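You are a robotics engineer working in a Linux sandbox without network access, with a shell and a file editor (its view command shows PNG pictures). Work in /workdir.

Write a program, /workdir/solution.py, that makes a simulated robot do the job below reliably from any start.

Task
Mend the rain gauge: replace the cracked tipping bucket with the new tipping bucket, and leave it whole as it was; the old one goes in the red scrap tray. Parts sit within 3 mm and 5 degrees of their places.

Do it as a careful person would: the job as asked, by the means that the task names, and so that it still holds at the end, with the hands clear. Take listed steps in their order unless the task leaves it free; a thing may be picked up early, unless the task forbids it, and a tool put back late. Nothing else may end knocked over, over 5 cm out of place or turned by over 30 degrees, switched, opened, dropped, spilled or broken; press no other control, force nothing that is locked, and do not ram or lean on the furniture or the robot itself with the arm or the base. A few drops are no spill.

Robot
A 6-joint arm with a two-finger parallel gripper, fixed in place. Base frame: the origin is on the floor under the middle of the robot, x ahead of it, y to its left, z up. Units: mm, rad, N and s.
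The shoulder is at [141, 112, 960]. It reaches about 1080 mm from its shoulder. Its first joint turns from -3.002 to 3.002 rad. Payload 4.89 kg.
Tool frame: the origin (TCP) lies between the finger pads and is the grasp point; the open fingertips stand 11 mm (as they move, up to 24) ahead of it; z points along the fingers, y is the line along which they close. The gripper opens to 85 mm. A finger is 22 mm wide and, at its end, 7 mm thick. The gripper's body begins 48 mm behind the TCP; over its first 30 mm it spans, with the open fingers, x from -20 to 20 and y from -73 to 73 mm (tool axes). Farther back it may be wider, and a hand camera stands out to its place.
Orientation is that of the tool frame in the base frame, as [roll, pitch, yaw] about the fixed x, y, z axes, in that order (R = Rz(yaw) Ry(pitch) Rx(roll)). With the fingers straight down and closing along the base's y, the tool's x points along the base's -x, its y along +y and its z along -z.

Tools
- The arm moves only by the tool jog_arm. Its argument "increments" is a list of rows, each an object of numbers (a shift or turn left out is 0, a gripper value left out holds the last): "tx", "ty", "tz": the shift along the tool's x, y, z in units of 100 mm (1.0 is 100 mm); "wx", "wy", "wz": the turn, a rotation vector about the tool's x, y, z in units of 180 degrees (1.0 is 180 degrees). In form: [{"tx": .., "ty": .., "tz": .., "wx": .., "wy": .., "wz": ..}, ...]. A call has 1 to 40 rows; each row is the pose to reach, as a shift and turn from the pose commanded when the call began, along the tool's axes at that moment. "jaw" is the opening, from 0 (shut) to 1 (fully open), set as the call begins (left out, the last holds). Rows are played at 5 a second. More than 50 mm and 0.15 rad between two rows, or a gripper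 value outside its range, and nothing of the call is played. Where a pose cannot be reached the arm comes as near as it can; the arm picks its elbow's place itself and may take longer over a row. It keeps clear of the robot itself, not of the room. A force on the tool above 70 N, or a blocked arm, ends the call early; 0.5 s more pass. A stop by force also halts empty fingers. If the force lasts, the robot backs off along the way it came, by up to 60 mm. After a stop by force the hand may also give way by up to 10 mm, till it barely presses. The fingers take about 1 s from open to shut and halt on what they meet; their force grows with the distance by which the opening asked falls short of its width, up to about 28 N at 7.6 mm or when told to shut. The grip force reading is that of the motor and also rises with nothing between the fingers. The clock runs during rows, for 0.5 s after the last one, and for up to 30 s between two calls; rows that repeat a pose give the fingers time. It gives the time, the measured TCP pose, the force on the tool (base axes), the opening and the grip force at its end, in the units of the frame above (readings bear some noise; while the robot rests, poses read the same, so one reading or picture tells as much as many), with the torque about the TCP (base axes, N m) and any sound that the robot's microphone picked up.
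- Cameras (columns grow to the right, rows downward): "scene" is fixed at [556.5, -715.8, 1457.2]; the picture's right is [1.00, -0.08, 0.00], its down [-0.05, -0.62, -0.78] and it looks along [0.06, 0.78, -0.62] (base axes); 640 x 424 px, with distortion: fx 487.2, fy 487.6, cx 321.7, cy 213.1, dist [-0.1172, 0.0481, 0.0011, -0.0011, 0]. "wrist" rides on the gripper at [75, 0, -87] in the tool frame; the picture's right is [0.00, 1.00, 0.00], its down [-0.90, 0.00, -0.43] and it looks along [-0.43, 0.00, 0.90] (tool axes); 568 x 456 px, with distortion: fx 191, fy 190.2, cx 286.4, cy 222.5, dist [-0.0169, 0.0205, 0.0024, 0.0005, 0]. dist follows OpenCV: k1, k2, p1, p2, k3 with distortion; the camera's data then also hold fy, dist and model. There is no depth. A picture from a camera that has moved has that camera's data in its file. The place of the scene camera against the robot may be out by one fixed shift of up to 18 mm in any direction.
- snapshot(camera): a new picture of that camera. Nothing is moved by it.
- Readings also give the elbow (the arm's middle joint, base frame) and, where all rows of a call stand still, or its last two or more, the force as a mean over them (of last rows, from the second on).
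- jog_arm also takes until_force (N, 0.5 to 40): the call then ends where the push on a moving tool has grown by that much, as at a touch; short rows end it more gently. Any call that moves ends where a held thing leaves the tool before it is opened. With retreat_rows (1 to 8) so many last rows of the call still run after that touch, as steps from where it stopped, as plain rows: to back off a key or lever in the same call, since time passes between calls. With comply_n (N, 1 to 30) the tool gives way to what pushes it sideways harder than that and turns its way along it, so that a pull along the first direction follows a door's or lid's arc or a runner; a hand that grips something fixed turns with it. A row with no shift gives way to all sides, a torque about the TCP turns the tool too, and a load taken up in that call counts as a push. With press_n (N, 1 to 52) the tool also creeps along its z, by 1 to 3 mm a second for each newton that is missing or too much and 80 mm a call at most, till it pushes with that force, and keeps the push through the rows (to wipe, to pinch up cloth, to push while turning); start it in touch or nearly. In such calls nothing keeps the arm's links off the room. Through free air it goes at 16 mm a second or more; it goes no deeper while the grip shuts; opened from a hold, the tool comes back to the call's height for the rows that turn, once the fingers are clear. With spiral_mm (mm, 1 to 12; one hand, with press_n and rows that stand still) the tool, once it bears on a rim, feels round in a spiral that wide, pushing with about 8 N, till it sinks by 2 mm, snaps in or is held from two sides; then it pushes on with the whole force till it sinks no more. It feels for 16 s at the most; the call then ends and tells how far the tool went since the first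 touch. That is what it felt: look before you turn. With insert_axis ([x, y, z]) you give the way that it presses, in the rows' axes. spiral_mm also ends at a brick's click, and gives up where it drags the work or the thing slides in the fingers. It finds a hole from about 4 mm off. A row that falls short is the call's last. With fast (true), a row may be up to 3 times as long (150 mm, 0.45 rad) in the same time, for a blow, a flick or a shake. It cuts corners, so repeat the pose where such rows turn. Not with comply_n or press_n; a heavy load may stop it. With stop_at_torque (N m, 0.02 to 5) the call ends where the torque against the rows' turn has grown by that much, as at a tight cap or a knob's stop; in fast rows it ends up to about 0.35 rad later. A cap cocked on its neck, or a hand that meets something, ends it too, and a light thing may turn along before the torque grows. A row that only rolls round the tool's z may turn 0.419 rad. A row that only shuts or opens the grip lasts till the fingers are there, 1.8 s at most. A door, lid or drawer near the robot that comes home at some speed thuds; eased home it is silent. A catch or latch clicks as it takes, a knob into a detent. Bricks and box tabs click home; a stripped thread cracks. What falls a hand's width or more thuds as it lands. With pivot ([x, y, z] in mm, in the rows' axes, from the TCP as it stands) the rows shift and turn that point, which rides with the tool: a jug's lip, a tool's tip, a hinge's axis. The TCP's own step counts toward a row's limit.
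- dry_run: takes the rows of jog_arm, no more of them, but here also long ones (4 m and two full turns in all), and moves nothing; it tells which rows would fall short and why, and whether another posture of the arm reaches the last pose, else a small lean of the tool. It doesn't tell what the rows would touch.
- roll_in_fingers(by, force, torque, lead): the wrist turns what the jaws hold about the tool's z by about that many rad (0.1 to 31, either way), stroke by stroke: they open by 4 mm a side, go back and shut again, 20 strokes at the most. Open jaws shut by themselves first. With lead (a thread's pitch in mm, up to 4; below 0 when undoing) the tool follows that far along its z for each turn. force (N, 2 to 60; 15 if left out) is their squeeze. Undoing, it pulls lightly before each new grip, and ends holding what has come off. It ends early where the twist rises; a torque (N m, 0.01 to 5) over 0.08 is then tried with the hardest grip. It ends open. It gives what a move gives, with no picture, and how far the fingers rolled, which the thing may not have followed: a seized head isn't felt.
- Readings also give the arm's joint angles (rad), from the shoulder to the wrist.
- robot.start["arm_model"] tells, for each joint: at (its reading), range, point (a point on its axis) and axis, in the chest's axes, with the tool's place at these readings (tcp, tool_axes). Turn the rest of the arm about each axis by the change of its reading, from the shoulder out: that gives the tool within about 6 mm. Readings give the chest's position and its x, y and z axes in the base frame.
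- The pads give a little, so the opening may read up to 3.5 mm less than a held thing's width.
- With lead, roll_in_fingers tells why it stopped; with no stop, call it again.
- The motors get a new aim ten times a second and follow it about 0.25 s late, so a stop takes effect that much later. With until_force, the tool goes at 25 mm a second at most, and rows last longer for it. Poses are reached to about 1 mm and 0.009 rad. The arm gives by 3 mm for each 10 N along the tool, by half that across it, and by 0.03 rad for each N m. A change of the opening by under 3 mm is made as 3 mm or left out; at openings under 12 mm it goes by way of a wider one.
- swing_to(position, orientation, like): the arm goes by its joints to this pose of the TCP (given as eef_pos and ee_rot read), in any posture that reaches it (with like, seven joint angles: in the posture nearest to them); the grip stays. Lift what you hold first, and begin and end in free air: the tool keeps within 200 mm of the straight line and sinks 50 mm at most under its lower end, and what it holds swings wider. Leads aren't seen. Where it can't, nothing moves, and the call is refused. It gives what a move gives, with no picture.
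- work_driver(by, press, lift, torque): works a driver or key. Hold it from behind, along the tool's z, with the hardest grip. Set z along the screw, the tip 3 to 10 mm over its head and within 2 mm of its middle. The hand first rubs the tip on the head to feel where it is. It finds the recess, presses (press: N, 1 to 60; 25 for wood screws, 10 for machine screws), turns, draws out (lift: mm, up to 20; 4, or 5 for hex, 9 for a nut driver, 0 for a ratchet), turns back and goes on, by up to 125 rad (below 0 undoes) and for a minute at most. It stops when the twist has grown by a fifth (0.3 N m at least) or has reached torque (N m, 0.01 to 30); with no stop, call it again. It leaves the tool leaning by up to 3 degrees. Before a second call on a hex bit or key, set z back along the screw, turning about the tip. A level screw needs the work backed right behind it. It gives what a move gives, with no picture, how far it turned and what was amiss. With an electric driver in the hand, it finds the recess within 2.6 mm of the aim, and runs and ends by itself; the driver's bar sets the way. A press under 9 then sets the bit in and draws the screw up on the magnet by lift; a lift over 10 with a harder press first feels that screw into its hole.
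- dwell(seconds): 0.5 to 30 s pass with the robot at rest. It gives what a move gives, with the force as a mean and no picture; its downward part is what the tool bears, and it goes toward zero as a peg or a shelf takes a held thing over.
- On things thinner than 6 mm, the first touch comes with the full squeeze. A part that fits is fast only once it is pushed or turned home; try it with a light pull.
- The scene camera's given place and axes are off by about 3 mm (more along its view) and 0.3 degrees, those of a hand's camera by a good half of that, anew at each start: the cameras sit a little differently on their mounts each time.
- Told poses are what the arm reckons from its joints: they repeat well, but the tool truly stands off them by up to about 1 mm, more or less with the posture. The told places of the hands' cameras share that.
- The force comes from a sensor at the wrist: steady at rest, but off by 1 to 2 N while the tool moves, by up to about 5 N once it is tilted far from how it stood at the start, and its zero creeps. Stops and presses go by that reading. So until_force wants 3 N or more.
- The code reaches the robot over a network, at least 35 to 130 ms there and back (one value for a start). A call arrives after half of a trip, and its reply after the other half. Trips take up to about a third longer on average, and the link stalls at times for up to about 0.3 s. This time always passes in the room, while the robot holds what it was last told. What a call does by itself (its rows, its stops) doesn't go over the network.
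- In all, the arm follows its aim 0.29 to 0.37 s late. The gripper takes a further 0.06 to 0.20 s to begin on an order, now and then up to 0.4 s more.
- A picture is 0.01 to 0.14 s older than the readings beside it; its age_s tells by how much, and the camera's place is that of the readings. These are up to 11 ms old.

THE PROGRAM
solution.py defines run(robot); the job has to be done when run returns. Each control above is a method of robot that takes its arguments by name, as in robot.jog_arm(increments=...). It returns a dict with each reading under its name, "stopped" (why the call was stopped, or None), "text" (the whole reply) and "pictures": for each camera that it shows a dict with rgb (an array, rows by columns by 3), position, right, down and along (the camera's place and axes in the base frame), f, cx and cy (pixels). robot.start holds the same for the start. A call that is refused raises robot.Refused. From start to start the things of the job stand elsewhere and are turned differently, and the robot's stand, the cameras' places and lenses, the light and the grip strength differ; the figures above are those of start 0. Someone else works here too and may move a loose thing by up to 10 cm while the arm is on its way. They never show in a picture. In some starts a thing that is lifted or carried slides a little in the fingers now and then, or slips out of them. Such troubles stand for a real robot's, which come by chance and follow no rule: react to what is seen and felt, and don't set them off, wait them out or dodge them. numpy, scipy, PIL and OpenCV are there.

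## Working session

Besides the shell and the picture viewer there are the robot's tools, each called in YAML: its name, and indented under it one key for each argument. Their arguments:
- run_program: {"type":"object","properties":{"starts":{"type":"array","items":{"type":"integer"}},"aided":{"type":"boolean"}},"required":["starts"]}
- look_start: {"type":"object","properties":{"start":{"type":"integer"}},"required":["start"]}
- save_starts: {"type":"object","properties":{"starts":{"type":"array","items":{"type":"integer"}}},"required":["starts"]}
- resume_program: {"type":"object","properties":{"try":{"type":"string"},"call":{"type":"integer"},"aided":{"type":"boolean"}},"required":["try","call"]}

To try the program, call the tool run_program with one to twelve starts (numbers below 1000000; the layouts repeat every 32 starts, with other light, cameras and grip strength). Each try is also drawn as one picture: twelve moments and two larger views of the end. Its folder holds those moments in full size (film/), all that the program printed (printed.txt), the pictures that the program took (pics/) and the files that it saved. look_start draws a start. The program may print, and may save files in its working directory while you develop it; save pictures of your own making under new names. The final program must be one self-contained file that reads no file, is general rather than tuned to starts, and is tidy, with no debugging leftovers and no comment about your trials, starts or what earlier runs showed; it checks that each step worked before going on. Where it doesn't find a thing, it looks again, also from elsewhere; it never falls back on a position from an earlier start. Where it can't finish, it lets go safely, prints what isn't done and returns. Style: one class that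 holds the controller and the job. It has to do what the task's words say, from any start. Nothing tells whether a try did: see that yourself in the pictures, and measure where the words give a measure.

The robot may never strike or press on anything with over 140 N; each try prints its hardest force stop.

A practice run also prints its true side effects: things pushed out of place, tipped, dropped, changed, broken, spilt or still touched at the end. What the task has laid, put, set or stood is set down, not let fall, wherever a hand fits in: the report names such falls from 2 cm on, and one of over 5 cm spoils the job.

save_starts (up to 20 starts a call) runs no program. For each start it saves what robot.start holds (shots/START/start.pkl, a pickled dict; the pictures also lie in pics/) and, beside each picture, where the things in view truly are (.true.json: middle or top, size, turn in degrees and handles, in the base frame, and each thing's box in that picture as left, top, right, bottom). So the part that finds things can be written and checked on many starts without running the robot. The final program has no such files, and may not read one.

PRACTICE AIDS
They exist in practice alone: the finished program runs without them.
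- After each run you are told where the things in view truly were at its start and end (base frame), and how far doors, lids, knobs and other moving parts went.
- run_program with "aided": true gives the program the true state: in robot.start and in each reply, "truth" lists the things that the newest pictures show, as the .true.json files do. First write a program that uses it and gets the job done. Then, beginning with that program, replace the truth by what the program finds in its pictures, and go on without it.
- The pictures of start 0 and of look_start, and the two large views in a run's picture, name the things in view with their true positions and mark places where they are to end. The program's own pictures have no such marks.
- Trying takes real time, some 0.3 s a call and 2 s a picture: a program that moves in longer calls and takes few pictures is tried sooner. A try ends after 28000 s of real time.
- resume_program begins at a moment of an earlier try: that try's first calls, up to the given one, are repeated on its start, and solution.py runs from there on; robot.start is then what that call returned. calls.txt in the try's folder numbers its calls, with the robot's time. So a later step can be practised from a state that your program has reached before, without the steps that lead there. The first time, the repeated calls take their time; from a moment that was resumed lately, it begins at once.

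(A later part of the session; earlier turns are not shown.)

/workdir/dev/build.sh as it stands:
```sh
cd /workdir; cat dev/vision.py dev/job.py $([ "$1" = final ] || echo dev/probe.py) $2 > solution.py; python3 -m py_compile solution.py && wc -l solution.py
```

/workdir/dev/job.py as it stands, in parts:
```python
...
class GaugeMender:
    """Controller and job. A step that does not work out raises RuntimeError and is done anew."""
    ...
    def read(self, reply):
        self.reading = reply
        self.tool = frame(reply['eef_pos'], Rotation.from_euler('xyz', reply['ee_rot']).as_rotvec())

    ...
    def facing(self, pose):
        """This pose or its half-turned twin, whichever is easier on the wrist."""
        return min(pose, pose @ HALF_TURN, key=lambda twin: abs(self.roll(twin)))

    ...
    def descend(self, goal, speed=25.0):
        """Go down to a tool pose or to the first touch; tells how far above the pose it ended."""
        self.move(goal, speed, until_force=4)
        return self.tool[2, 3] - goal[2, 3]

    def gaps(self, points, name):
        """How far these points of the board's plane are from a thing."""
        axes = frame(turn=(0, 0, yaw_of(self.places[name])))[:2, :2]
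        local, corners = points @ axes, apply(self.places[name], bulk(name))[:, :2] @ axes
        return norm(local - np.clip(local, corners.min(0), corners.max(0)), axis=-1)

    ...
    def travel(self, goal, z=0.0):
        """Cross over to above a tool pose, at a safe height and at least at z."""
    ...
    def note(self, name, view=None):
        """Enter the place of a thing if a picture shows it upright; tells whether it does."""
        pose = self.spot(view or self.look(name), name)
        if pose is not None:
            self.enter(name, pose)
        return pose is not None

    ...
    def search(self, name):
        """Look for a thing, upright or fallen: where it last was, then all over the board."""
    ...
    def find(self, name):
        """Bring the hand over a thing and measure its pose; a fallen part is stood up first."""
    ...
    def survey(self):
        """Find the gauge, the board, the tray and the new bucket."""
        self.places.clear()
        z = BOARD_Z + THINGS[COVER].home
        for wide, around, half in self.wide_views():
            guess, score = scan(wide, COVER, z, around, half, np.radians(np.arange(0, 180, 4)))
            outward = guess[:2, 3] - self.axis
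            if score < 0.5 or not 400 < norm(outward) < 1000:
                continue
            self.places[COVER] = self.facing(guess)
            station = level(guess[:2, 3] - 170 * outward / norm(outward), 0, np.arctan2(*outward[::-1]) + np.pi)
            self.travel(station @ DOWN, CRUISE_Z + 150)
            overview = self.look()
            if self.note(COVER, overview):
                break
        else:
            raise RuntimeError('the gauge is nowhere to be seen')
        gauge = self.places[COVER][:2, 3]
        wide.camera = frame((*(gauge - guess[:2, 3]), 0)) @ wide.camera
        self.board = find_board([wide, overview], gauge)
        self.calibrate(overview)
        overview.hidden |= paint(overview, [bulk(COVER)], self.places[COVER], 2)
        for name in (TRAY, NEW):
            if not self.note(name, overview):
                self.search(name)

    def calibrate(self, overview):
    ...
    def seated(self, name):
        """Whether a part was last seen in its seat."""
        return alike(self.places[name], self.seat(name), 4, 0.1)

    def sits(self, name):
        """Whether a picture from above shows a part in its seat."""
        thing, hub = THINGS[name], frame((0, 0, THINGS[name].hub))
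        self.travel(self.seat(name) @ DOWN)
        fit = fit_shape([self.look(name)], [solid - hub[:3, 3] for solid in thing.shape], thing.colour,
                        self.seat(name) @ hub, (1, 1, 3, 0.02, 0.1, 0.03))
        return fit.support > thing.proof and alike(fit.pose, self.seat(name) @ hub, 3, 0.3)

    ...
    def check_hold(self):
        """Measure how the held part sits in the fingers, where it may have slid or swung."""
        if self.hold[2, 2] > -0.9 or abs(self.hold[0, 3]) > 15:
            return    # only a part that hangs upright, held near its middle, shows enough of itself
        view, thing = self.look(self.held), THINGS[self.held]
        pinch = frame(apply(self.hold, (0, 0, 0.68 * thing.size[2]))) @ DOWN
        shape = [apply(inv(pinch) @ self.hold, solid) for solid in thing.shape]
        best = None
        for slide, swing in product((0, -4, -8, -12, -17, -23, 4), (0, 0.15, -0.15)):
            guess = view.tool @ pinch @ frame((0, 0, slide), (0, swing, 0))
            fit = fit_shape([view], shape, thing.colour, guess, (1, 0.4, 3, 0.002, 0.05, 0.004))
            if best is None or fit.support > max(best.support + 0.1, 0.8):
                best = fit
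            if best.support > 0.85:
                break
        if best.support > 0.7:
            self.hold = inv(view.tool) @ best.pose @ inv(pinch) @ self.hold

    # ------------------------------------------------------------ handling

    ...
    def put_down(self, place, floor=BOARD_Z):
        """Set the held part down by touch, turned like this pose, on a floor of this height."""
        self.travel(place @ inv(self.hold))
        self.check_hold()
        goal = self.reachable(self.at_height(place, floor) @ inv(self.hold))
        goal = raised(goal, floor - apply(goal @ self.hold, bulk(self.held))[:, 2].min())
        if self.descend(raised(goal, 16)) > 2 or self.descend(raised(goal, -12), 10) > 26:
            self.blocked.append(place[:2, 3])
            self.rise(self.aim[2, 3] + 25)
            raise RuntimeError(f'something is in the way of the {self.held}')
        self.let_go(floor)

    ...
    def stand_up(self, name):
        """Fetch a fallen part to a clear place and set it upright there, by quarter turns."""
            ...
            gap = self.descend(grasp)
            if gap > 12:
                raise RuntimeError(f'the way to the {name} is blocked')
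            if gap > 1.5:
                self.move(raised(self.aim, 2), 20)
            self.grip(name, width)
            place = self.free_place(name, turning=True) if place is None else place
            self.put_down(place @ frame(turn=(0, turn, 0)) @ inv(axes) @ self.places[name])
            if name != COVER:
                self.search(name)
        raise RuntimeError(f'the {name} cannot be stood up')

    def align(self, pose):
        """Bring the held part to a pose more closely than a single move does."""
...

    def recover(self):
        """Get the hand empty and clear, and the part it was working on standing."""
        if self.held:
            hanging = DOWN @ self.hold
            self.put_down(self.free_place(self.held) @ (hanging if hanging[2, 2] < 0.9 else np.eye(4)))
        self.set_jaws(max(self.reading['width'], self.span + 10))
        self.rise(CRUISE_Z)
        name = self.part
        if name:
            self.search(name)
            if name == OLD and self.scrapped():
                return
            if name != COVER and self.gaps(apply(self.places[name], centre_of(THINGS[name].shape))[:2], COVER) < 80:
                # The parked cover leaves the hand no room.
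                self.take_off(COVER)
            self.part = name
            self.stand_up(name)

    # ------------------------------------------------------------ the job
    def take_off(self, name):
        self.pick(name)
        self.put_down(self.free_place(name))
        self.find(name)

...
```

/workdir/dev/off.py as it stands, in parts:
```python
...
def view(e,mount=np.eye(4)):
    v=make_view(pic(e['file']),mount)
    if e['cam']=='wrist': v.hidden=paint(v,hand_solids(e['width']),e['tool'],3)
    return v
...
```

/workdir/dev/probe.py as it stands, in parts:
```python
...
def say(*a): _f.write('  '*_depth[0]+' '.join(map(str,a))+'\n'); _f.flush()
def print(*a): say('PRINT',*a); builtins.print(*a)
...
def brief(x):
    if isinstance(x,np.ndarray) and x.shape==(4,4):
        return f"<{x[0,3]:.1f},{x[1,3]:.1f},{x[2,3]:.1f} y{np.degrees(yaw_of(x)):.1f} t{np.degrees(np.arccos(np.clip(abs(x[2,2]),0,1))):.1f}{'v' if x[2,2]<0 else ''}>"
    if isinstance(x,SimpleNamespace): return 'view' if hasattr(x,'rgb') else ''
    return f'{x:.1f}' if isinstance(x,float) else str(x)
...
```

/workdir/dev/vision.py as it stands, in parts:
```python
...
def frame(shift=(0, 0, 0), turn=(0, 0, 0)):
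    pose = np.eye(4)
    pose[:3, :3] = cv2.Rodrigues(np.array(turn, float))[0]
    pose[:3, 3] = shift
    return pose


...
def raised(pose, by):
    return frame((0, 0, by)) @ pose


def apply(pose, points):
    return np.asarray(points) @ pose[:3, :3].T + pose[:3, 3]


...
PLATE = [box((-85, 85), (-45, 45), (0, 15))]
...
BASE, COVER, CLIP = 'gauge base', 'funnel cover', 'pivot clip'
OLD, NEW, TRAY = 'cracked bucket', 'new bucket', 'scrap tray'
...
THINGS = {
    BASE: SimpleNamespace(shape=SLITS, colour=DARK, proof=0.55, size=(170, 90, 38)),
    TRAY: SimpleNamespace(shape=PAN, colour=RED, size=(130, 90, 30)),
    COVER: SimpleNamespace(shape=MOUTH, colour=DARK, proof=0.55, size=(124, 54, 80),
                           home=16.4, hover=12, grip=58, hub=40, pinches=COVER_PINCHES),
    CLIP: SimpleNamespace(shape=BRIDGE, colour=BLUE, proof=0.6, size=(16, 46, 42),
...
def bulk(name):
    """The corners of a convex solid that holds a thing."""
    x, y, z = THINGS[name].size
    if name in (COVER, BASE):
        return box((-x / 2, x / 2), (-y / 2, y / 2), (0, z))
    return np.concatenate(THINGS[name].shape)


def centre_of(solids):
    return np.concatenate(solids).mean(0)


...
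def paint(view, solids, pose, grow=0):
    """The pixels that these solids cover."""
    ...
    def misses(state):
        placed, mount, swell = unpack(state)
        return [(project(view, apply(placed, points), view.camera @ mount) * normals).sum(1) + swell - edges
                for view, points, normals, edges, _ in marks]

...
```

View /tmp/m.png

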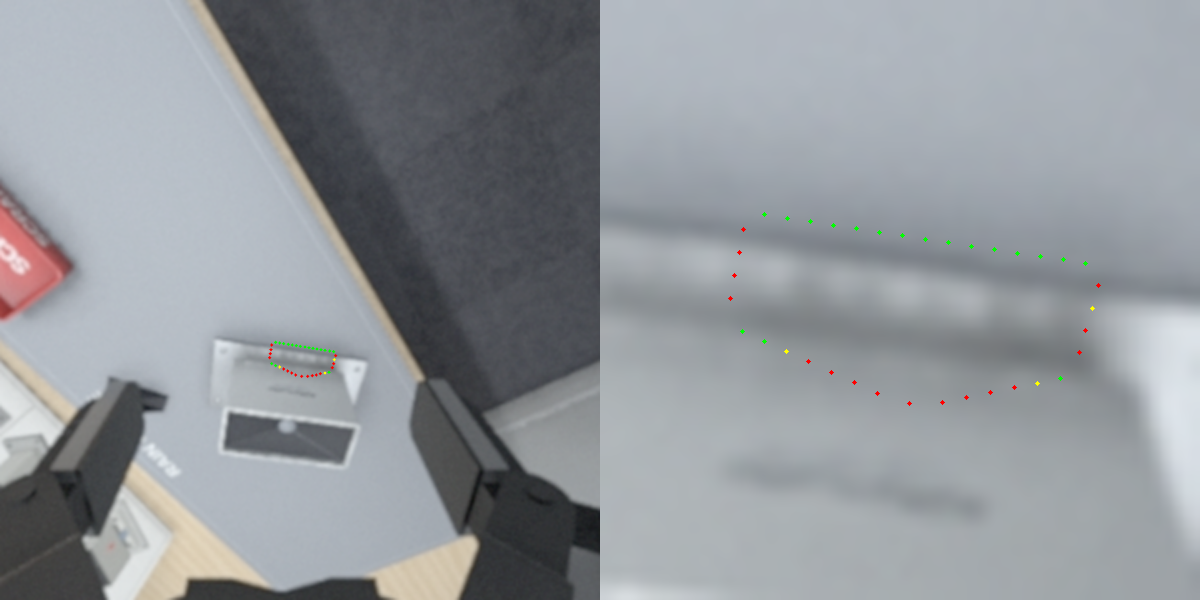

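```bash
cd /workdir; python3 - <<'E'
j=open('dev/job.py').read()
def rep(s,a,b):
    assert s.count(a)==1,(a,s.count(a)); return s.replace(a,b)
j=rep(j,"""        overview.hidden |= paint(overview, [bulk(COVER)], self.places[COVER], 2)
        for name in (TRAY, NEW):
            if not self.note(name, overview):
                self.search(name)
""","""        for name, solids in ((COVER, [bulk(COVER)]), (BASE, PLATE)):
            overview.hidden |= paint(overview, solids, self.places[name], 2)
        for name in (TRAY, NEW):
            if not self.note(name, overview):
                self.search(name)
        self.find(NEW)
""")
j=rep(j,"""        if self.descend(raised(goal, 16)) > 2 or self.descend(raised(goal, -12), 10) > 26:
""","""        # If a touch came early at another place as well, the part hangs lower than was thought.
        early = 14 if self.blocked else 7
        if self.descend(raised(goal, 16)) > 2 or self.descend(raised(goal, -12), 10) > 12 + early:
""")
j=rep(j,"""            if name != COVER and self.gaps(apply(self.places[name], centre_of(THINGS[name].shape))[:2], COVER) < 80:
                # The parked cover leaves the hand no room.
                self.take_off(COVER)
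            self.part = name
            self.stand_up(name)
""","""            if name != COVER:
                self.make_room(name)
            self.part = name
            self.stand_up(name)
""")
j=rep(j,'''    def recover(self):
''','''    def make_room(self, name):
        """Move away the tall cover if it stands close to a part, and small parts that have hindered the hand."""
        middle = apply(self.places[name], centre_of(THINGS[name].shape))[:2]
        for other, room in ((COVER, 80), (CLIP, 45), (NEW, 45)):
            hinders = other == COVER or self.misses[name] > self.misses[other]
            if hinders and not self.seated(other) and self.gaps(middle, other) < room:
                self.take_off(other)

    def recover(self):
''')
open('dev/job.py','w').write(j)
E
grep -h -A1 -E 'GAP (1[5-9]|2[0-6])\.[0-9] foot' runs/02[0-356]*/trace.txt | grep -B1 let_go | grep GAP | awk '{print int($2)}' | sort -n | uniq -c; grep -B6 -E 'GAP (19|2[0-6])\.[0-9] foot' runs/02[2356]*/trace.txt | grep -E 'HOLD|GAP (19|2)' | cut -c1-220; sh dev/build.sh
```

```text
     13 15
      2 16
      6 17
      3 18
      1 23
      1 24
      1 25
runs/023_start66/trace.txt-    HOLD new bucket [ 7.97 -0.23  6.86] [81.5  81.39 60.19] <378.3,626.0,821.6 y-134.7 t73.5v> TRUE [373.0, 636.0, 753.0] z[727.0, 780.0] y-142.0 t107
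runs/023_start66/trace.txt-    HOLD new bucket [ 7.97 -0.23  6.86] [81.5  81.39 60.19] <325.2,412.9,819.0 y-142.1 t89.9v> TRUE [373.0, 636.0, 753.0] z[727.0, 780.0] y-142.0 t107
runs/023_start66/trace.txt:    GAP 23.1 foot [172.16 220.7   -6.87]
runs/026_start223/trace.txt-    HOLD pivot clip [-0.21  0.19 32.83] [-0.01  0.08  0.04] <650.6,-587.7,811.1 y47.6 t0.2> TRUE [650.0, -588.0, 833.0] z[812.0, 854.0] y-133.0 t0
runs/026_start223/trace.txt:    GAP 24.0 foot [-179.06  -17.35  -10.03]
1234 solution.py
```

```bash
cd /workdir; python3 - <<'E'
j=open('dev/job.py').read()
def rep(s,a,b):
    assert s.count(a)==1,(a,s.count(a)); return s.replace(a,b)
j=rep(j,'''        """Measure how the held part sits in the fingers, where it may have slid or swung."""
        if self.hold[2, 2] > -0.9 or abs(self.hold[0, 3]) > 15:
            return    # only a part that hangs upright, held near its middle, shows enough of itself
''','''        """Measure how the held part sits in the fingers, where it may have slid; tells whether it could."""
        if self.hold[2, 2] > -0.9 or abs(self.hold[0, 3]) > 15:
            # Only a part that hangs upright, held near its middle, shows enough of itself.
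            return False
''')
j=rep(j,'''            self.hold = inv(view.tool) @ best.pose @ inv(pinch) @ self.hold
''','''            self.hold = inv(view.tool) @ best.pose @ inv(pinch) @ self.hold
        return best.support > 0.7
''')
j=rep(j,'''        self.travel(place @ inv(self.hold))
        self.check_hold()
''','''        self.travel(place @ inv(self.hold))
        early = 7 if self.check_hold() and not self.blocked else 14    # how much too soon the floor may be felt
''')
j=rep(j,'''        # If a touch came early at another place as well, the part hangs lower than was thought.
        early = 14 if self.blocked else 7
''','')
open('dev/job.py','w').write(j)
E
cat dev/drop.py; cat > dev/crowd.py <<'E'


# ---- practice harness: park the clip or the cover too near the new bucket
_fp=GaugeMender.free_place; _done=[]
def free_place(s,name,turning=False):
    rng=np.random.default_rng(int(abs(s.places[BASE][0,3])*10))
    victim=CLIP if rng.random()<0.75 else COVER
    if name==victim and not _done:
        _done.append(1); N=s.places[NEW]; best=None
        for side in (-1,1):
            d=rng.uniform(30,36) if name==CLIP else rng.uniform(56,66)
            P=N@frame((rng.uniform(-12,12),side*d,0),(0,0,np.pi/2 if name==CLIP else 0))
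            g=min(s.gaps(P[:2,3],o) for o in (BASE,TRAY,COVER) if o!=name)
            if best is None or g>best[0]: best=(g,P)
        say('CROWD',name,brief(best[1]),best[0])
        if best[0]>45: return s.facing(best[1])
    return _fp(s,name,turning)
GaugeMender.free_place=free_place
E
sh dev/build.sh dev dev/crowd.py
```

```text
# ---- recovery test: let one part fall on purpose
import zlib
_plan={}
def _setup(robot):
    rng=np.random.default_rng(zlib.crc32(robot.start['pictures']['wrist']['rgb'].tobytes())+SALT)
    _plan.update(rng=rng,which=CASES[rng.integers(len(CASES))],picks=0,done=False)
_pick=GaugeMender.pick
def pick(s,name):
    _pick(s,name); _plan['picks']+=1
    if _plan['done'] or _plan['picks']!=_plan['which']: return
    _plan['done']=True; rng=_plan['rng']
    goal=(s.free_place(name) if _plan['picks']<3 else s.places[TRAY] if name==OLD else s.seat(name))@inv(s.hold)
    near=rng.random()<NEAR
    f=rng.uniform(0,1); d=norm(goal[:2,3]-s.aim[:2,3]); way=np.r_[(goal[:2,3]-s.aim[:2,3])/d,0]
    if near: f=min(1,rng.uniform(*RANGE[name])/d); f=f if _plan['picks']<4 and not (name==OLD and rng.random()<.5) else 1-f
    z=s.safe_height(goal); s.rise(z)
    A=s.aim; yaw=yaw_of(A)+f*wrap(yaw_of(goal)-yaw_of(A))
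    P=level(A[:2,3]+f*(goal[:2,3]-A[:2,3]),z,yaw)@DOWN
    tilt=rng.uniform(-1,1)*TILT[name]
    s.move(s.reachable(P@frame(turn=(0,tilt,0))),90)
    say('DROP',_plan['picks'],name,f'f={f:.2f} tilt={tilt:.2f}',brief(s.tool),'rel base',(inv(s.places[BASE])@s.tool)[:3,3])
    builtins.print('DROP',_plan['picks'],name,(inv(s.places[BASE])@s.tool)[:3,3].round())
    s.forget_load(BOARD_Z)
    s.jog([frame(way*k)@s.aim for k in (0,4,12,14,14)],jaw=(s.span+(18 if name in (OLD,NEW) else 12))/85)
    raise RuntimeError('test drop')
GaugeMender.pick=pick
def run(robot):
    _setup(robot); GaugeMender(Spy(robot)).run()
1252 solution.py
```

run_program:
  starts: [223,226,227,228,229,230]
  aided: true

```text
start 223: the program ran to its end; ended at 481 s after 225 calls; force stops 0; side effects: none; picture: runs/027_start223/film.png
truly, at the start (base frame, mm): rain gauge base middle [758.0, -445.0, 757.0], turned -133.0 degrees; new tipping bucket middle [677.0, -599.0, 749.0], turned 34.0 degrees; funnel cover middle [758.0, -445.0, 794.0], turned -133.0 degrees; scrap top [465.0, -588.0, 742.0], turned 180.0 degrees; blue plug middle [250.0, -574.0, 736.0], turned -90.0 degrees; red plug middle [222.0, -613.0, 736.0], turned -90.0 degrees; yellow plug middle [250.0, -652.0, 736.0], turned -90.0 degrees; green plug middle [220.0, -691.0, 735.0], turned -90.0 degrees; red scrap tray middle [465.0, -588.0, 753.0], turned 180.0 degrees; logger switch middle [-10.0, -777.0, 815.0], slid to 0.0 (shut 0.0, open 22.0)
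truly, at the end (base frame, mm): rain gauge base middle [758.0, -445.0, 757.0], turned -133.0 degrees; funnel cover middle [758.0, -445.0, 794.0], turned -133.0 degrees; cracked tipping bucket middle [466.0, -588.0, 753.0], turned 0.0 degrees; scrap top [465.0, -588.0, 742.0], turned -180.0 degrees; grey kit board middle [725.0, -498.0, 734.0], turned 180.0 degrees; red scrap tray middle [465.0, -588.0, 753.0], turned -180.0 degrees; leaflet middle [681.0, -808.0, 863.0], turned 175.0 degrees
truly, parts that move: logger switch slides from 0 (shut) to 22 (open) mm: 0 at the start, 0 to 0 on the way, 0 at the end
Trouble: the way to the new bucket is blocked.
The rain gauge is mended.

start 226: the program ran to its end; ended at 405 s after 219 calls; force stops 0; side effects: none; picture: runs/027_start226/film.png
truly, at the start (base frame, mm): rain gauge base middle [340.0, 693.0, 757.0], turned -145.0 degrees; new tipping bucket middle [318.0, 487.0, 749.0], turned -53.0 degrees; funnel cover middle [340.0, 693.0, 794.0], turned -145.0 degrees; scrap top [497.0, 462.0, 742.0], turned -90.0 degrees
truly, at the end (base frame, mm): rain gauge base middle [341.0, 693.0, 757.0], turned -145.0 degrees; funnel cover middle [341.0, 693.0, 794.0], turned -145.0 degrees; cracked tipping bucket middle [498.0, 463.0, 753.0], turned -90.0 degrees; scrap top [497.0, 462.0, 742.0], turned -90.0 degrees; grey kit board middle [407.0, 721.0, 734.0], turned -90.0 degrees; red scrap tray middle [497.0, 462.0, 753.0], turned -90.0 degrees; leaflet middle [716.0, 721.0, 863.0], turned -89.0 degrees
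Trouble: the way to the new bucket is blocked.
Trouble: the new bucket slipped out of the fingers.
The rain gauge is mended.

start 227: the program ran to its end; ended at 574 s after 283 calls; force stops 0; side effects: none; picture: runs/027_start227/film.png
truly, at the start (base frame, mm): rain gauge base middle [318.0, 834.0, 757.0], turned -87.0 degrees; new tipping bucket middle [343.0, 643.0, 749.0], turned 14.0 degrees; funnel cover middle [318.0, 834.0, 794.0], turned -87.0 degrees; scrap top [473.0, 922.0, 742.0], turned 174.0 degrees; blue plug middle [474.0, 400.0, 736.0], turned 0.0 degrees; red plug middle [513.0, 372.0, 736.0], turned 0.0 degrees; yellow plug middle [552.0, 400.0, 736.0], turned 0.0 degrees; green plug middle [591.0, 370.0, 735.0], turned 0.0 degrees; grey kit board middle [398.0, 875.0, 734.0], turned -90.0 degrees
truly, at the end (base frame, mm): rain gauge base middle [318.0, 834.0, 757.0], turned -87.0 degrees; funnel cover middle [318.0, 834.0, 794.0], turned -87.0 degrees; cracked tipping bucket middle [478.0, 927.0, 753.0], turned 173.0 degrees; scrap top [473.0, 922.0, 742.0], turned 174.0 degrees; grey kit board middle [398.0, 875.0, 734.0], turned -90.0 degrees; red scrap tray middle [473.0, 922.0, 753.0], turned 174.0 degrees; leaflet middle [698.0, 796.0, 863.0], turned -90.0 degrees
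Trouble: the pivot clip slipped out of the fingers.
Trouble: the way to the new bucket is blocked.
Trouble: the funnel cover slipped out of the fingers.
Trouble: the way to the new bucket is blocked.
The rain gauge is mended.

start 228: the program ran to its end; ended at 382 s after 201 calls; force stops 0; side effects: none; picture: runs/027_start228/film.png
truly, at the start (base frame, mm): rain gauge base middle [688.0, -614.0, 757.0], turned 178.0 degrees; new tipping bucket middle [417.0, -500.0, 749.0], turned 162.0 degrees; funnel cover middle [688.0, -614.0, 794.0], turned 178.0 degrees; scrap top [389.0, -594.0, 742.0], turned -180.0 degrees; logger switch middle [-60.0, -777.0, 815.0], slid to 0.0 (shut 0.0, open 22.0); red plug middle [172.0, -613.0, 736.0], turned -90.0 degrees; blue plug middle [200.0, -574.0, 736.0], turned -90.0 degrees; green plug middle [170.0, -691.0, 735.0], turned -90.0 degrees; yellow plug middle [200.0, -652.0, 736.0], turned -90.0 degrees
truly, at the end (base frame, mm): rain gauge base middle [688.0, -615.0, 757.0], turned 178.0 degrees; funnel cover middle [688.0, -615.0, 794.0], turned 178.0 degrees; cracked tipping bucket middle [391.0, -594.0, 753.0], turned 180.0 degrees; scrap top [389.0, -594.0, 742.0], turned -180.0 degrees; grey kit board middle [649.0, -503.0, 734.0], turned -180.0 degrees; leaflet middle [611.0, -805.0, 863.0], turned 177.0 degrees; red scrap tray middle [389.0, -594.0, 753.0], turned -180.0 degrees
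truly, parts that move: logger switch slides from 0 (shut) to 22 (open) mm: 0 at the start, 0 to 0 on the way, 0 at the end
Trouble: the way to the new bucket is blocked.
The rain gauge is mended.

start 229: the program ran to its end; ended at 389 s after 208 calls; force stops 0; side effects: none; picture: runs/027_start229/film.png
truly, at the start (base frame, mm): rain gauge base middle [378.0, 668.0, 757.0], turned -94.0 degrees; new tipping bucket middle [377.0, 476.0, 749.0], turned -94.0 degrees; funnel cover middle [378.0, 668.0, 794.0], turned -94.0 degrees; scrap top [488.0, 465.0, 742.0], turned -90.0 degrees; red scrap tray middle [488.0, 465.0, 753.0], turned -90.0 degrees; blue plug middle [474.0, 250.0, 736.0], turned 0.0 degrees
truly, at the end (base frame, mm): rain gauge base middle [378.0, 669.0, 757.0], turned -94.0 degrees; funnel cover middle [378.0, 669.0, 794.0], turned -94.0 degrees; cracked tipping bucket middle [488.0, 466.0, 753.0], turned -90.0 degrees; scrap top [488.0, 465.0, 742.0], turned -90.0 degrees; grey kit board middle [398.0, 725.0, 734.0], turned -90.0 degrees; red scrap tray middle [488.0, 465.0, 753.0], turned -90.0 degrees; leaflet middle [706.0, 682.0, 863.0], turned -87.0 degrees
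Trouble: the way to the new bucket is blocked.
The rain gauge is mended.

start 230: the program ran to its end; ended at 355 s after 203 calls; force stops 0; side effects: none; picture: runs/027_start230/film.png
truly, at the start (base frame, mm): rain gauge base middle [817.0, -400.0, 757.0], turned 132.0 degrees; new tipping bucket middle [673.0, -437.0, 749.0], turned -109.0 degrees; funnel cover middle [817.0, -400.0, 794.0], turned 132.0 degrees; scrap top [615.0, -538.0, 742.0], turned 180.0 degrees
truly, at the end (base frame, mm): rain gauge base middle [817.0, -400.0, 757.0], turned 132.0 degrees; funnel cover middle [817.0, -400.0, 794.0], turned 132.0 degrees; cracked tipping bucket middle [616.0, -538.0, 753.0], turned 180.0 degrees; scrap top [615.0, -538.0, 742.0], turned -180.0 degrees; grey kit board middle [875.0, -448.0, 734.0], turned -180.0 degrees; red scrap tray middle [615.0, -538.0, 753.0], turned -180.0 degrees; leaflet middle [843.0, -765.0, 863.0], turned 178.0 degrees
Trouble: the way to the new bucket is blocked.
The rain gauge is mended.
```

```bash
cd /workdir; cat > dev/audit.py <<'E'
"""Compare every measurement in the traces with the truth; print what is off."""
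import sys,re,glob,numpy as np
P=r'<(\S+?),(\S+?),(\S+) y(\S+) t([\d.]+)(v?)>'
T=r'TRUE \[(\S+), (\S+), (\S+)\] z\[(\S+), (\S+)\] y(\S+) t(\S+)'
for d in sorted(g for a in sys.argv[1:] for g in glob.glob('runs/'+a+'*')):
    L=open(d+'/trace.txt').read().split('\n'); out=[]; sits={}; fits=[]; fmax=0
    for l in L:
        s=l.strip()
        if s.startswith('fit'): fits.append(float(s.split()[1])); continue
        m=re.search(r'F=\[(.*?)\]',s)
        if m: fmax=max(fmax,np.linalg.norm(eval(m[1])))
        m=re.match(r'(SPOT|EXAMINED|SITS|HOLD) (\w+ \w+) (.*?)'+P+' '+T,s)
        if m:
            k,n=m[1],m[2]; x,y,z,yaw,t=map(float,m.groups()[3:8]); X,Y,Z,lo,hi,YAW,TT=map(float,m.groups()[9:])
            e=np.hypot(x-X,y-Y); a=abs((yaw-YAW+90)%180-90)
            if k=='SITS': sits[n]=f"{m[3].strip()[0]}:{lo:.0f}-{hi:.0f},t{TT:.0f},e{e:.1f}"
            elif k=='SPOT' and (e>(7 if 'tray' in n else 4.5) or a>5 or TT>4): out.append(f'SPOT {n} e{e:.0f} a{a:.0f} t{TT:.0f}')
            elif k=='SPOT' and fits and max(fits)<0.65: out.append(f'weak {n} {max(fits)}')
            elif k=='HOLD' and fits and max(fits)>0.7 and (abs(t-TT)>3 or (TT<3 and (e>3 or abs(z-lo)>3))): out.append(f'HOLD {n} e{e:.0f} dz{z-lo:.0f} t{t}/{TT}')
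            elif k=='HOLD' and fits and max(fits)<=0.7: out.append(f'hold? {n} {max(fits)}')
            elif k=='EXAMINED' and 'True' in m[3] and (abs((180-t if m[9] else t)-TT)>8 or e>45): out.append(f'EXAM {n} e{e:.0f} t{t}{m[9]}/{TT}')
        elif s.startswith('SPOT') and 'None' in s: out.append('none '+' '.join(s.split()[1:3]))
        if s.startswith('PRESSED') and 'False' in s: out.append('press failed')
        if s.startswith('PRINT T') and 'mended' not in s: out.append('!!'+s[19:50])
        if s.startswith('PRINT Not'): out.append('FAILED')
        if not s.startswith('#'): fits=[]
    print(d[5:],*sits.values(),f'F{fmax:.0f}','|','; '.join(out))
E
python3 dev/audit.py 025 026 027 | cut -c1-330; sh dev/build.sh
```

```text
025_start202 T:762-796,t9,e0.6 T:760-802,t0,e0.9 T:754-834,t0,e0.9 F20 | weak new bucket 0.64
025_start203 T:768-791,t0,e0.9 T:760-802,t0,e0.5 T:754-834,t0,e0.5 F25 | hold? new bucket 0.65
025_start204 T:768-791,t0,e0.9 T:760-802,t0,e0.1 T:754-834,t0,e0.1 F19 | none scrap tray; HOLD cracked bucket e0 dz3 t0.3/1.0; !!funnel cover slipped out of the
025_start205 T:768-791,t0,e0.9 T:760-802,t0,e0.9 T:754-834,t0,e0.9 F22 | 
025_start206 T:768-791,t0,e0.8 T:760-802,t0,e0.8 T:754-834,t0,e0.8 F17 | 
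025_start207 T:767-791,t1,e0.0 T:760-802,t0,e0.0 T:754-834,t0,e1.0 F17 | !!pivot clip slipped out of the f; HOLD cracked bucket e1 dz3 t1.6/0.0; HOLD cracked bucket e1 dz4 t0.5/1.0
025_start208 T:767-791,t1,e2.0 T:760-802,t0,e2.0 T:754-834,t0,e2.0 F23 | !!views of the gauge disagree.; !!views of the gauge disagree.
025_start209 T:768-791,t0,e0.1 T:760-802,t0,e0.1 T:754-834,t0,e0.1 F21 | none new bucket; HOLD cracked bucket e1 dz3 t1.6/1.0; !!new bucket is no longer where i
025_start210 T:767-791,t1,e0.8 T:760-802,t0,e1.6 T:754-834,t0,e1.6 F17 | none new bucket
025_start211 T:768-791,t0,e1.3 T:760-802,t0,e0.7 T:754-834,t0,e0.7 F16 | 
025_start212 T:768-791,t0,e1.9 T:760-802,t0,e1.7 T:754-834,t0,e1.7 F23 | SPOT funnel cover e5 a0 t0; HOLD funnel cover e3 dz1 t1.5/0.0
025_start213 T:768-791,t0,e0.4 T:760-802,t0,e0.6 T:754-834,t0,e0.6 F16 | 
026_start214 T:767-791,t1,e0.4 T:760-802,t0,e0.4 T:754-834,t0,e0.4 F20 | SPOT funnel cover e5 a0 t0; none scrap tray; hold? new bucket 0.55
026_start215 T:768-791,t0,e0.3 T:760-802,t0,e0.3 T:754-834,t0,e0.3 F23 | HOLD cracked bucket e0 dz3 t0.7/2.0; !!new bucket is no longer where i; weak new bucket 0.64
026_start216 T:767-791,t1,e0.9 T:760-802,t0,e0.7 T:754-834,t0,e0.7 F20 | hold? new bucket 0.66
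026_start217 T:768-791,t0,e0.4 T:760-802,t0,e1.1 T:754-834,t0,e1.1 F13 | 
026_start218 T:768-791,t0,e0.6 T:760-802,t0,e0.6 T:754-834,t0,e0.6 F25 | SPOT funnel cover e5 a1 t0; HOLD cracked bucket e1 dz3 t0.7/1.0
026_start219 T:768-791,t0,e0.3 T:760-802,t0,e0.3 T:754-834,t0,e0.3 F14 | !!new bucket slipped out of the f; SPOT funnel cover e12 a0 t0
026_start220 T:768-791,t0,e0.9 T:760-802,t0,e0.1 T:754-834,t0,e0.1 F13 | none funnel cover; !!funnel cover is no longer where
026_start221 T:767-791,t1,e0.4 T:760-802,t0,e0.4 T:754-834,t0,e0.4 F17 | SPOT scrap tray e4 a6 t0
026_start222 T:768-791,t0,e0.9 T:760-802,t0,e0.1 T:754-834,t0,e0.1 F26 | !!funnel cover slipped out of the
026_start223 F2 | SPOT new bucket e200 a13 t0; !!cracked bucket slipped out of t; none new bucket; !!way to the new bucket is blocke; !!way to the new bucket is blocke; !!way to the new bucket is blocke; !!way to the new bucket is blocke; !!way to the new bucket is blocke; !!way to the new bucket is blocke; EXAM new bucket e1 t1
026_start224 T:768-791,t0,e0.4 T:760-802,t0,e0.4 T:754-834,t0,e0.4 F23 | none scrap tray
026_start225 T:768-791,t0,e1.0 T:760-802,t0,e0.7 T:754-834,t0,e0.7 F21 | 
027_start223 T:768-791,t0,e0.6 T:760-802,t0,e1.3 T:754-834,t0,e1.3 F21 | none new bucket; none new bucket; !!way to the new bucket is blocke
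027_start226 T:767-791,t1,e0.6 T:760-802,t0,e0.6 T:754-834,t0,e0.4 F23 | !!way to the new bucket is blocke; !!new bucket slipped out of the f
027_start227 T:768-791,t0,e0.4 T:760-802,t0,e1.2 T:754-834,t0,e1.2 F19 | SPOT funnel cover e6 a1 t0; SPOT scrap tray e4 a6 t0; !!pivot clip slipped out of the f; !!way to the new bucket is blocke; !!funnel cover slipped out of the; !!way to the new bucket is blocke
027_start228 T:768-791,t0,e1.1 T:760-802,t0,e1.1 T:754-834,t0,e1.1 F20 | !!way to the new bucket is blocke
027_start229 T:768-791,t0,e0.9 T:760-802,t0,e0.9 T:754-834,t0,e0.6 F23 | !!way to the new bucket is blocke; hold? new bucket 0.56
027_start230 T:768-791,t0,e0.8 T:760-802,t0,e0.8 T:754-834,t0,e0.8 F25 | !!way to the new bucket is blocke
1234 solution.py
```

run_program:
  starts: [231,232,233,234,235,236,237,238,239,240,241,242]
  aided: true

```text
start 231: the program ran to its end; ended at 521 s after 249 calls; force stops 0; side effects: none; picture: runs/028_start231/film.png
truly, at the start (base frame, mm): rain gauge base middle [355.0, 789.0, 757.0], turned -79.0 degrees; new tipping bucket middle [320.0, 568.0, 749.0], turned -9.0 degrees; funnel cover middle [355.0, 789.0, 794.0], turned -79.0 degrees; scrap top [486.0, 554.0, 742.0], turned -91.0 degrees
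truly, at the end (base frame, mm): rain gauge base middle [355.0, 790.0, 757.0], turned -79.0 degrees; funnel cover middle [355.0, 790.0, 794.0], turned -79.0 degrees; cracked tipping bucket middle [485.0, 554.0, 753.0], turned -90.0 degrees; grey kit board middle [400.0, 816.0, 734.0], turned -91.0 degrees; red scrap tray middle [486.0, 554.0, 753.0], turned -91.0 degrees; leaflet middle [713.0, 806.0, 863.0], turned -89.0 degrees
Trouble: the pivot clip slipped out of the fingers.
Trouble: the new bucket is no longer where it was.
The rain gauge is mended.

start 232: the program ran to its end; ended at 297 s after 168 calls; force stops 0; side effects: none; picture: runs/028_start232/film.png
truly, at the start (base frame, mm): rain gauge base middle [764.0, -440.0, 757.0], turned 165.0 degrees; new tipping bucket middle [458.0, -364.0, 749.0], turned -136.0 degrees; funnel cover middle [764.0, -440.0, 794.0], turned 165.0 degrees; scrap top [572.0, -548.0, 742.0], turned -92.0 degrees
truly, at the end (base frame, mm): rain gauge base middle [764.0, -440.0, 757.0], turned 165.0 degrees; funnel cover middle [764.0, -440.0, 794.0], turned 165.0 degrees; cracked tipping bucket middle [572.0, -549.0, 753.0], turned 90.0 degrees; scrap top [572.0, -548.0, 742.0], turned -92.0 degrees; grey kit board middle [708.0, -501.0, 734.0], turned 179.0 degrees; red scrap tray middle [572.0, -548.0, 753.0], turned -92.0 degrees; leaflet middle [652.0, -813.0, 863.0], turned 177.0 degrees
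The rain gauge is mended.

start 233: the program ran to its end; ended at 277 s after 171 calls; force stops 0; side effects: none; picture: runs/028_start233/film.png
truly, at the start (base frame, mm): rain gauge base middle [488.0, 623.0, 757.0], turned -85.0 degrees; new tipping bucket middle [298.0, 441.0, 749.0], turned 83.0 degrees; funnel cover middle [488.0, 623.0, 794.0], turned -85.0 degrees; scrap top [488.0, 415.0, 742.0], turned -90.0 degrees; red plug middle [513.0, 172.0, 736.0], turned 0.0 degrees; yellow plug middle [552.0, 200.0, 736.0], turned 0.0 degrees; blue plug middle [474.0, 200.0, 736.0], turned 0.0 degrees; green plug middle [591.0, 170.0, 735.0], turned 0.0 degrees; logger switch middle [677.0, -60.0, 815.0], slid to 0.0 (shut 0.0, open 22.0); red scrap tray middle [488.0, 415.0, 753.0], turned -90.0 degrees
truly, at the end (base frame, mm): rain gauge base middle [489.0, 624.0, 757.0], turned -85.0 degrees; funnel cover middle [489.0, 624.0, 794.0], turned -85.0 degrees; cracked tipping bucket middle [488.0, 416.0, 753.0], turned -90.0 degrees; scrap top [488.0, 415.0, 742.0], turned -90.0 degrees; grey kit board middle [398.0, 675.0, 734.0], turned -90.0 degrees; leaflet middle [709.0, 619.0, 863.0], turned -92.0 degrees; red scrap tray middle [488.0, 415.0, 753.0], turned -90.0 degrees
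truly, parts that move: logger switch slides from 0 (shut) to 22 (open) mm: 0 at the start, 0 to 0 on the way, 0 at the end
The rain gauge is mended.

start 234: the program ran to its end; ended at 318 s after 169 calls; force stops 0; side effects: none; picture: runs/028_start234/film.png
truly, at the start (base frame, mm): rain gauge base middle [823.0, -430.0, 757.0], turned -140.0 degrees; new tipping bucket middle [667.0, -404.0, 749.0], turned 95.0 degrees; funnel cover middle [823.0, -430.0, 794.0], turned -140.0 degrees; scrap top [615.0, -588.0, 742.0], turned 180.0 degrees; logger switch middle [140.0, -777.0, 815.0], slid to 0.0 (shut 0.0, open 22.0); red plug middle [372.0, -613.0, 736.0], turned -90.0 degrees; blue plug middle [400.0, -574.0, 736.0], turned -90.0 degrees; yellow plug middle [400.0, -652.0, 736.0], turned -90.0 degrees; green plug middle [370.0, -691.0, 735.0], turned -90.0 degrees
truly, at the end (base frame, mm): rain gauge base middle [822.0, -430.0, 757.0], turned -140.0 degrees; funnel cover middle [822.0, -430.0, 794.0], turned -140.0 degrees; cracked tipping bucket middle [616.0, -588.0, 753.0], turned 180.0 degrees; scrap top [615.0, -588.0, 742.0], turned -180.0 degrees; grey kit board middle [875.0, -498.0, 734.0], turned -180.0 degrees; red scrap tray middle [615.0, -588.0, 753.0], turned -180.0 degrees; leaflet middle [800.0, -823.0, 863.0], turned -180.0 degrees
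truly, parts that move: logger switch slides from 0 (shut) to 22 (open) mm: 0 at the start, 0 to 0 on the way, 0 at the end
The rain gauge is mended.

start 235: the program ran to its end; ended at 288 s after 161 calls; force stops 0; side effects: none; picture: runs/028_start235/film.png
truly, at the start (base frame, mm): rain gauge base middle [776.0, -411.0, 757.0], turned 159.0 degrees; new tipping bucket middle [567.0, -399.0, 749.0], turned -60.0 degrees; funnel cover middle [776.0, -411.0, 794.0], turned 159.0 degrees; scrap top [556.0, -535.0, 742.0], turned -180.0 degrees; logger switch middle [90.0, -727.0, 815.0], slid to 0.0 (shut 0.0, open 22.0); red plug middle [322.0, -563.0, 736.0], turned -90.0 degrees; green plug middle [320.0, -641.0, 735.0], turned -90.0 degrees; yellow plug middle [350.0, -602.0, 736.0], turned -90.0 degrees; blue plug middle [350.0, -524.0, 736.0], turned -90.0 degrees
truly, at the end (base frame, mm): rain gauge base middle [776.0, -411.0, 757.0], turned 159.0 degrees; funnel cover middle [776.0, -411.0, 794.0], turned 159.0 degrees; cracked tipping bucket middle [558.0, -535.0, 753.0], turned 180.0 degrees; scrap top [556.0, -535.0, 742.0], turned -180.0 degrees; grey kit board middle [816.0, -444.0, 734.0], turned -180.0 degrees; red scrap tray middle [556.0, -535.0, 753.0], turned -180.0 degrees; leaflet middle [873.0, -747.0, 863.0], turned -179.0 degrees
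truly, parts that move: logger switch slides from 0 (shut) to 22 (open) mm: 0 at the start, 0 to 0 on the way, 0 at the end
The rain gauge is mended.

start 236: the program ran to its end; ended at 300 s after 172 calls; force stops 0; side effects: none; picture: runs/028_start236/film.png
truly, at the start (base frame, mm): rain gauge base middle [627.0, -470.0, 757.0], turned -179.0 degrees; new tipping bucket middle [487.0, -456.0, 749.0], turned -122.0 degrees; funnel cover middle [627.0, -470.0, 794.0], turned -179.0 degrees; scrap top [514.0, -618.0, 742.0], turned -22.0 degrees
truly, at the end (base frame, mm): rain gauge base middle [627.0, -470.0, 757.0], turned -179.0 degrees; funnel cover middle [627.0, -470.0, 794.0], turned -179.0 degrees; cracked tipping bucket middle [515.0, -619.0, 753.0], turned 156.0 degrees; scrap top [514.0, -618.0, 742.0], turned -22.0 degrees; grey kit board middle [675.0, -548.0, 734.0], turned -180.0 degrees; red scrap tray middle [514.0, -618.0, 753.0], turned -22.0 degrees; leaflet middle [644.0, -866.0, 863.0], turned 174.0 degrees
The rain gauge is mended.

start 237: the program ran to its end; ended at 278 s after 164 calls; force stops 0; side effects: none; picture: runs/028_start237/film.png
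truly, at the start (base frame, mm): rain gauge base middle [739.0, -413.0, 757.0], turned 170.0 degrees; new tipping bucket middle [499.0, -355.0, 749.0], turned 85.0 degrees; funnel cover middle [739.0, -413.0, 794.0], turned 170.0 degrees; scrap top [560.0, -511.0, 742.0], turned -3.0 degrees; blue plug middle [250.0, -524.0, 736.0], turned -90.0 degrees; red plug middle [222.0, -563.0, 736.0], turned -90.0 degrees; yellow plug middle [250.0, -602.0, 736.0], turned -90.0 degrees; green plug middle [220.0, -641.0, 735.0], turned -90.0 degrees; red scrap tray middle [560.0, -511.0, 753.0], turned -3.0 degrees
truly, at the end (base frame, mm): rain gauge base middle [739.0, -413.0, 757.0], turned 170.0 degrees; funnel cover middle [739.0, -413.0, 794.0], turned 170.0 degrees; cracked tipping bucket middle [560.0, -510.0, 753.0], turned 180.0 degrees; scrap top [560.0, -511.0, 742.0], turned -3.0 degrees; grey kit board middle [725.0, -448.0, 734.0], turned 180.0 degrees; red scrap tray middle [560.0, -511.0, 753.0], turned -3.0 degrees; leaflet middle [668.0, -759.0, 863.0], turned 175.0 degrees
The rain gauge is mended.

start 238: the program ran to its end; ended at 285 s after 164 calls; force stops 0; side effects: none; picture: runs/028_start238/film.png
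truly, at the start (base frame, mm): rain gauge base middle [491.0, 747.0, 757.0], turned -76.0 degrees; new tipping bucket middle [320.0, 646.0, 749.0], turned -89.0 degrees; funnel cover middle [491.0, 747.0, 794.0], turned -76.0 degrees; scrap top [488.0, 515.0, 742.0], turned -90.0 degrees; blue plug middle [474.0, 300.0, 736.0], turned 0.0 degrees; red scrap tray middle [488.0, 515.0, 753.0], turned -90.0 degrees
truly, at the end (base frame, mm): rain gauge base middle [490.0, 747.0, 757.0], turned -76.0 degrees; funnel cover middle [490.0, 747.0, 794.0], turned -76.0 degrees; cracked tipping bucket middle [488.0, 516.0, 753.0], turned -90.0 degrees; scrap top [488.0, 515.0, 742.0], turned -90.0 degrees; grey kit board middle [398.0, 775.0, 734.0], turned -90.0 degrees; leaflet middle [716.0, 739.0, 863.0], turned -87.0 degrees; red scrap tray middle [488.0, 515.0, 753.0], turned -90.0 degrees
The rain gauge is mended.

start 239: the program ran to its end; ended at 514 s after 235 calls; force stops 0; side effects: none; picture: runs/028_start239/film.png
truly, at the start (base frame, mm): rain gauge base middle [755.0, -567.0, 757.0], turned -134.0 degrees; new tipping bucket middle [599.0, -463.0, 749.0], turned -74.0 degrees; funnel cover middle [755.0, -567.0, 794.0], turned -134.0 degrees; scrap top [504.0, -586.0, 742.0], turned 180.0 degrees; blue plug middle [300.0, -574.0, 736.0], turned -90.0 degrees; red plug middle [272.0, -613.0, 736.0], turned -90.0 degrees
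truly, at the end (base frame, mm): rain gauge base middle [755.0, -567.0, 757.0], turned -134.0 degrees; funnel cover middle [755.0, -567.0, 794.0], turned -134.0 degrees; cracked tipping bucket middle [505.0, -586.0, 753.0], turned 0.0 degrees; scrap top [504.0, -586.0, 742.0], turned 180.0 degrees; grey kit board middle [764.0, -496.0, 734.0], turned 180.0 degrees; leaflet middle [682.0, -804.0, 863.0], turned 178.0 degrees; red scrap tray middle [504.0, -586.0, 753.0], turned 180.0 degrees
Trouble: the pivot clip slipped out of the fingers.
The rain gauge is mended.

start 240: the program ran to its end; ended at 284 s after 162 calls; force stops 0; side effects: none; picture: runs/028_start240/film.png
truly, at the start (base frame, mm): rain gauge base middle [457.0, 783.0, 757.0], turned -122.0 degrees; new tipping bucket middle [317.0, 565.0, 749.0], turned 98.0 degrees; funnel cover middle [457.0, 783.0, 794.0], turned -122.0 degrees; scrap top [488.0, 565.0, 742.0], turned -90.0 degrees; blue plug middle [474.0, 350.0, 736.0], turned 0.0 degrees; red plug middle [513.0, 322.0, 736.0], turned 0.0 degrees; yellow plug middle [552.0, 350.0, 736.0], turned 0.0 degrees; red scrap tray middle [488.0, 565.0, 753.0], turned -90.0 degrees
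truly, at the end (base frame, mm): rain gauge base middle [457.0, 783.0, 757.0], turned -122.0 degrees; funnel cover middle [457.0, 783.0, 794.0], turned -122.0 degrees; cracked tipping bucket middle [488.0, 567.0, 753.0], turned -90.0 degrees; scrap top [488.0, 565.0, 742.0], turned -90.0 degrees; grey kit board middle [398.0, 825.0, 734.0], turned -90.0 degrees; leaflet middle [720.0, 843.0, 863.0], turned -90.0 degrees; red scrap tray middle [488.0, 565.0, 753.0], turned -90.0 degrees
The rain gauge is mended.

start 241: the program ran to its end; ended at 340 s after 183 calls; force stops 0; side effects: none; picture: runs/028_start241/film.png
truly, at the start (base frame, mm): rain gauge base middle [318.0, 737.0, 757.0], turned -64.0 degrees; new tipping bucket middle [476.0, 697.0, 749.0], turned 84.0 degrees; funnel cover middle [318.0, 737.0, 794.0], turned -64.0 degrees; scrap top [321.0, 536.0, 742.0], turned 141.0 degrees
truly, at the end (base frame, mm): rain gauge base middle [318.0, 737.0, 757.0], turned -64.0 degrees; funnel cover middle [318.0, 737.0, 794.0], turned -64.0 degrees; cracked tipping bucket middle [323.0, 536.0, 753.0], turned 144.0 degrees; scrap top [321.0, 536.0, 742.0], turned 141.0 degrees; grey kit board middle [395.0, 715.0, 734.0], turned -90.0 degrees; red scrap tray middle [321.0, 536.0, 753.0], turned 141.0 degrees; leaflet middle [710.0, 658.0, 863.0], turned -94.0 degrees
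The rain gauge is mended.

start 242: the program ran to its end; ended at 345 s after 186 calls; force stops 0; side effects: none; picture: runs/028_start242/film.png
truly, at the start (base frame, mm): rain gauge base middle [318.0, 799.0, 757.0], turned -123.0 degrees; new tipping bucket middle [486.0, 774.0, 749.0], turned 116.0 degrees; funnel cover middle [318.0, 799.0, 794.0], turned -123.0 degrees; scrap top [339.0, 616.0, 742.0], turned 158.0 degrees; red scrap tray middle [339.0, 616.0, 753.0], turned 158.0 degrees; blue plug middle [474.0, 350.0, 736.0], turned 0.0 degrees
truly, at the end (base frame, mm): rain gauge base middle [318.0, 799.0, 757.0], turned -123.0 degrees; funnel cover middle [318.0, 799.0, 794.0], turned -122.0 degrees; cracked tipping bucket middle [340.0, 615.0, 753.0], turned 156.0 degrees; scrap top [339.0, 616.0, 742.0], turned 158.0 degrees; grey kit board middle [398.0, 825.0, 734.0], turned -90.0 degrees; red scrap tray middle [339.0, 616.0, 753.0], turned 158.0 degrees; leaflet middle [719.0, 813.0, 863.0], turned -95.0 degrees
The rain gauge is mended.
```

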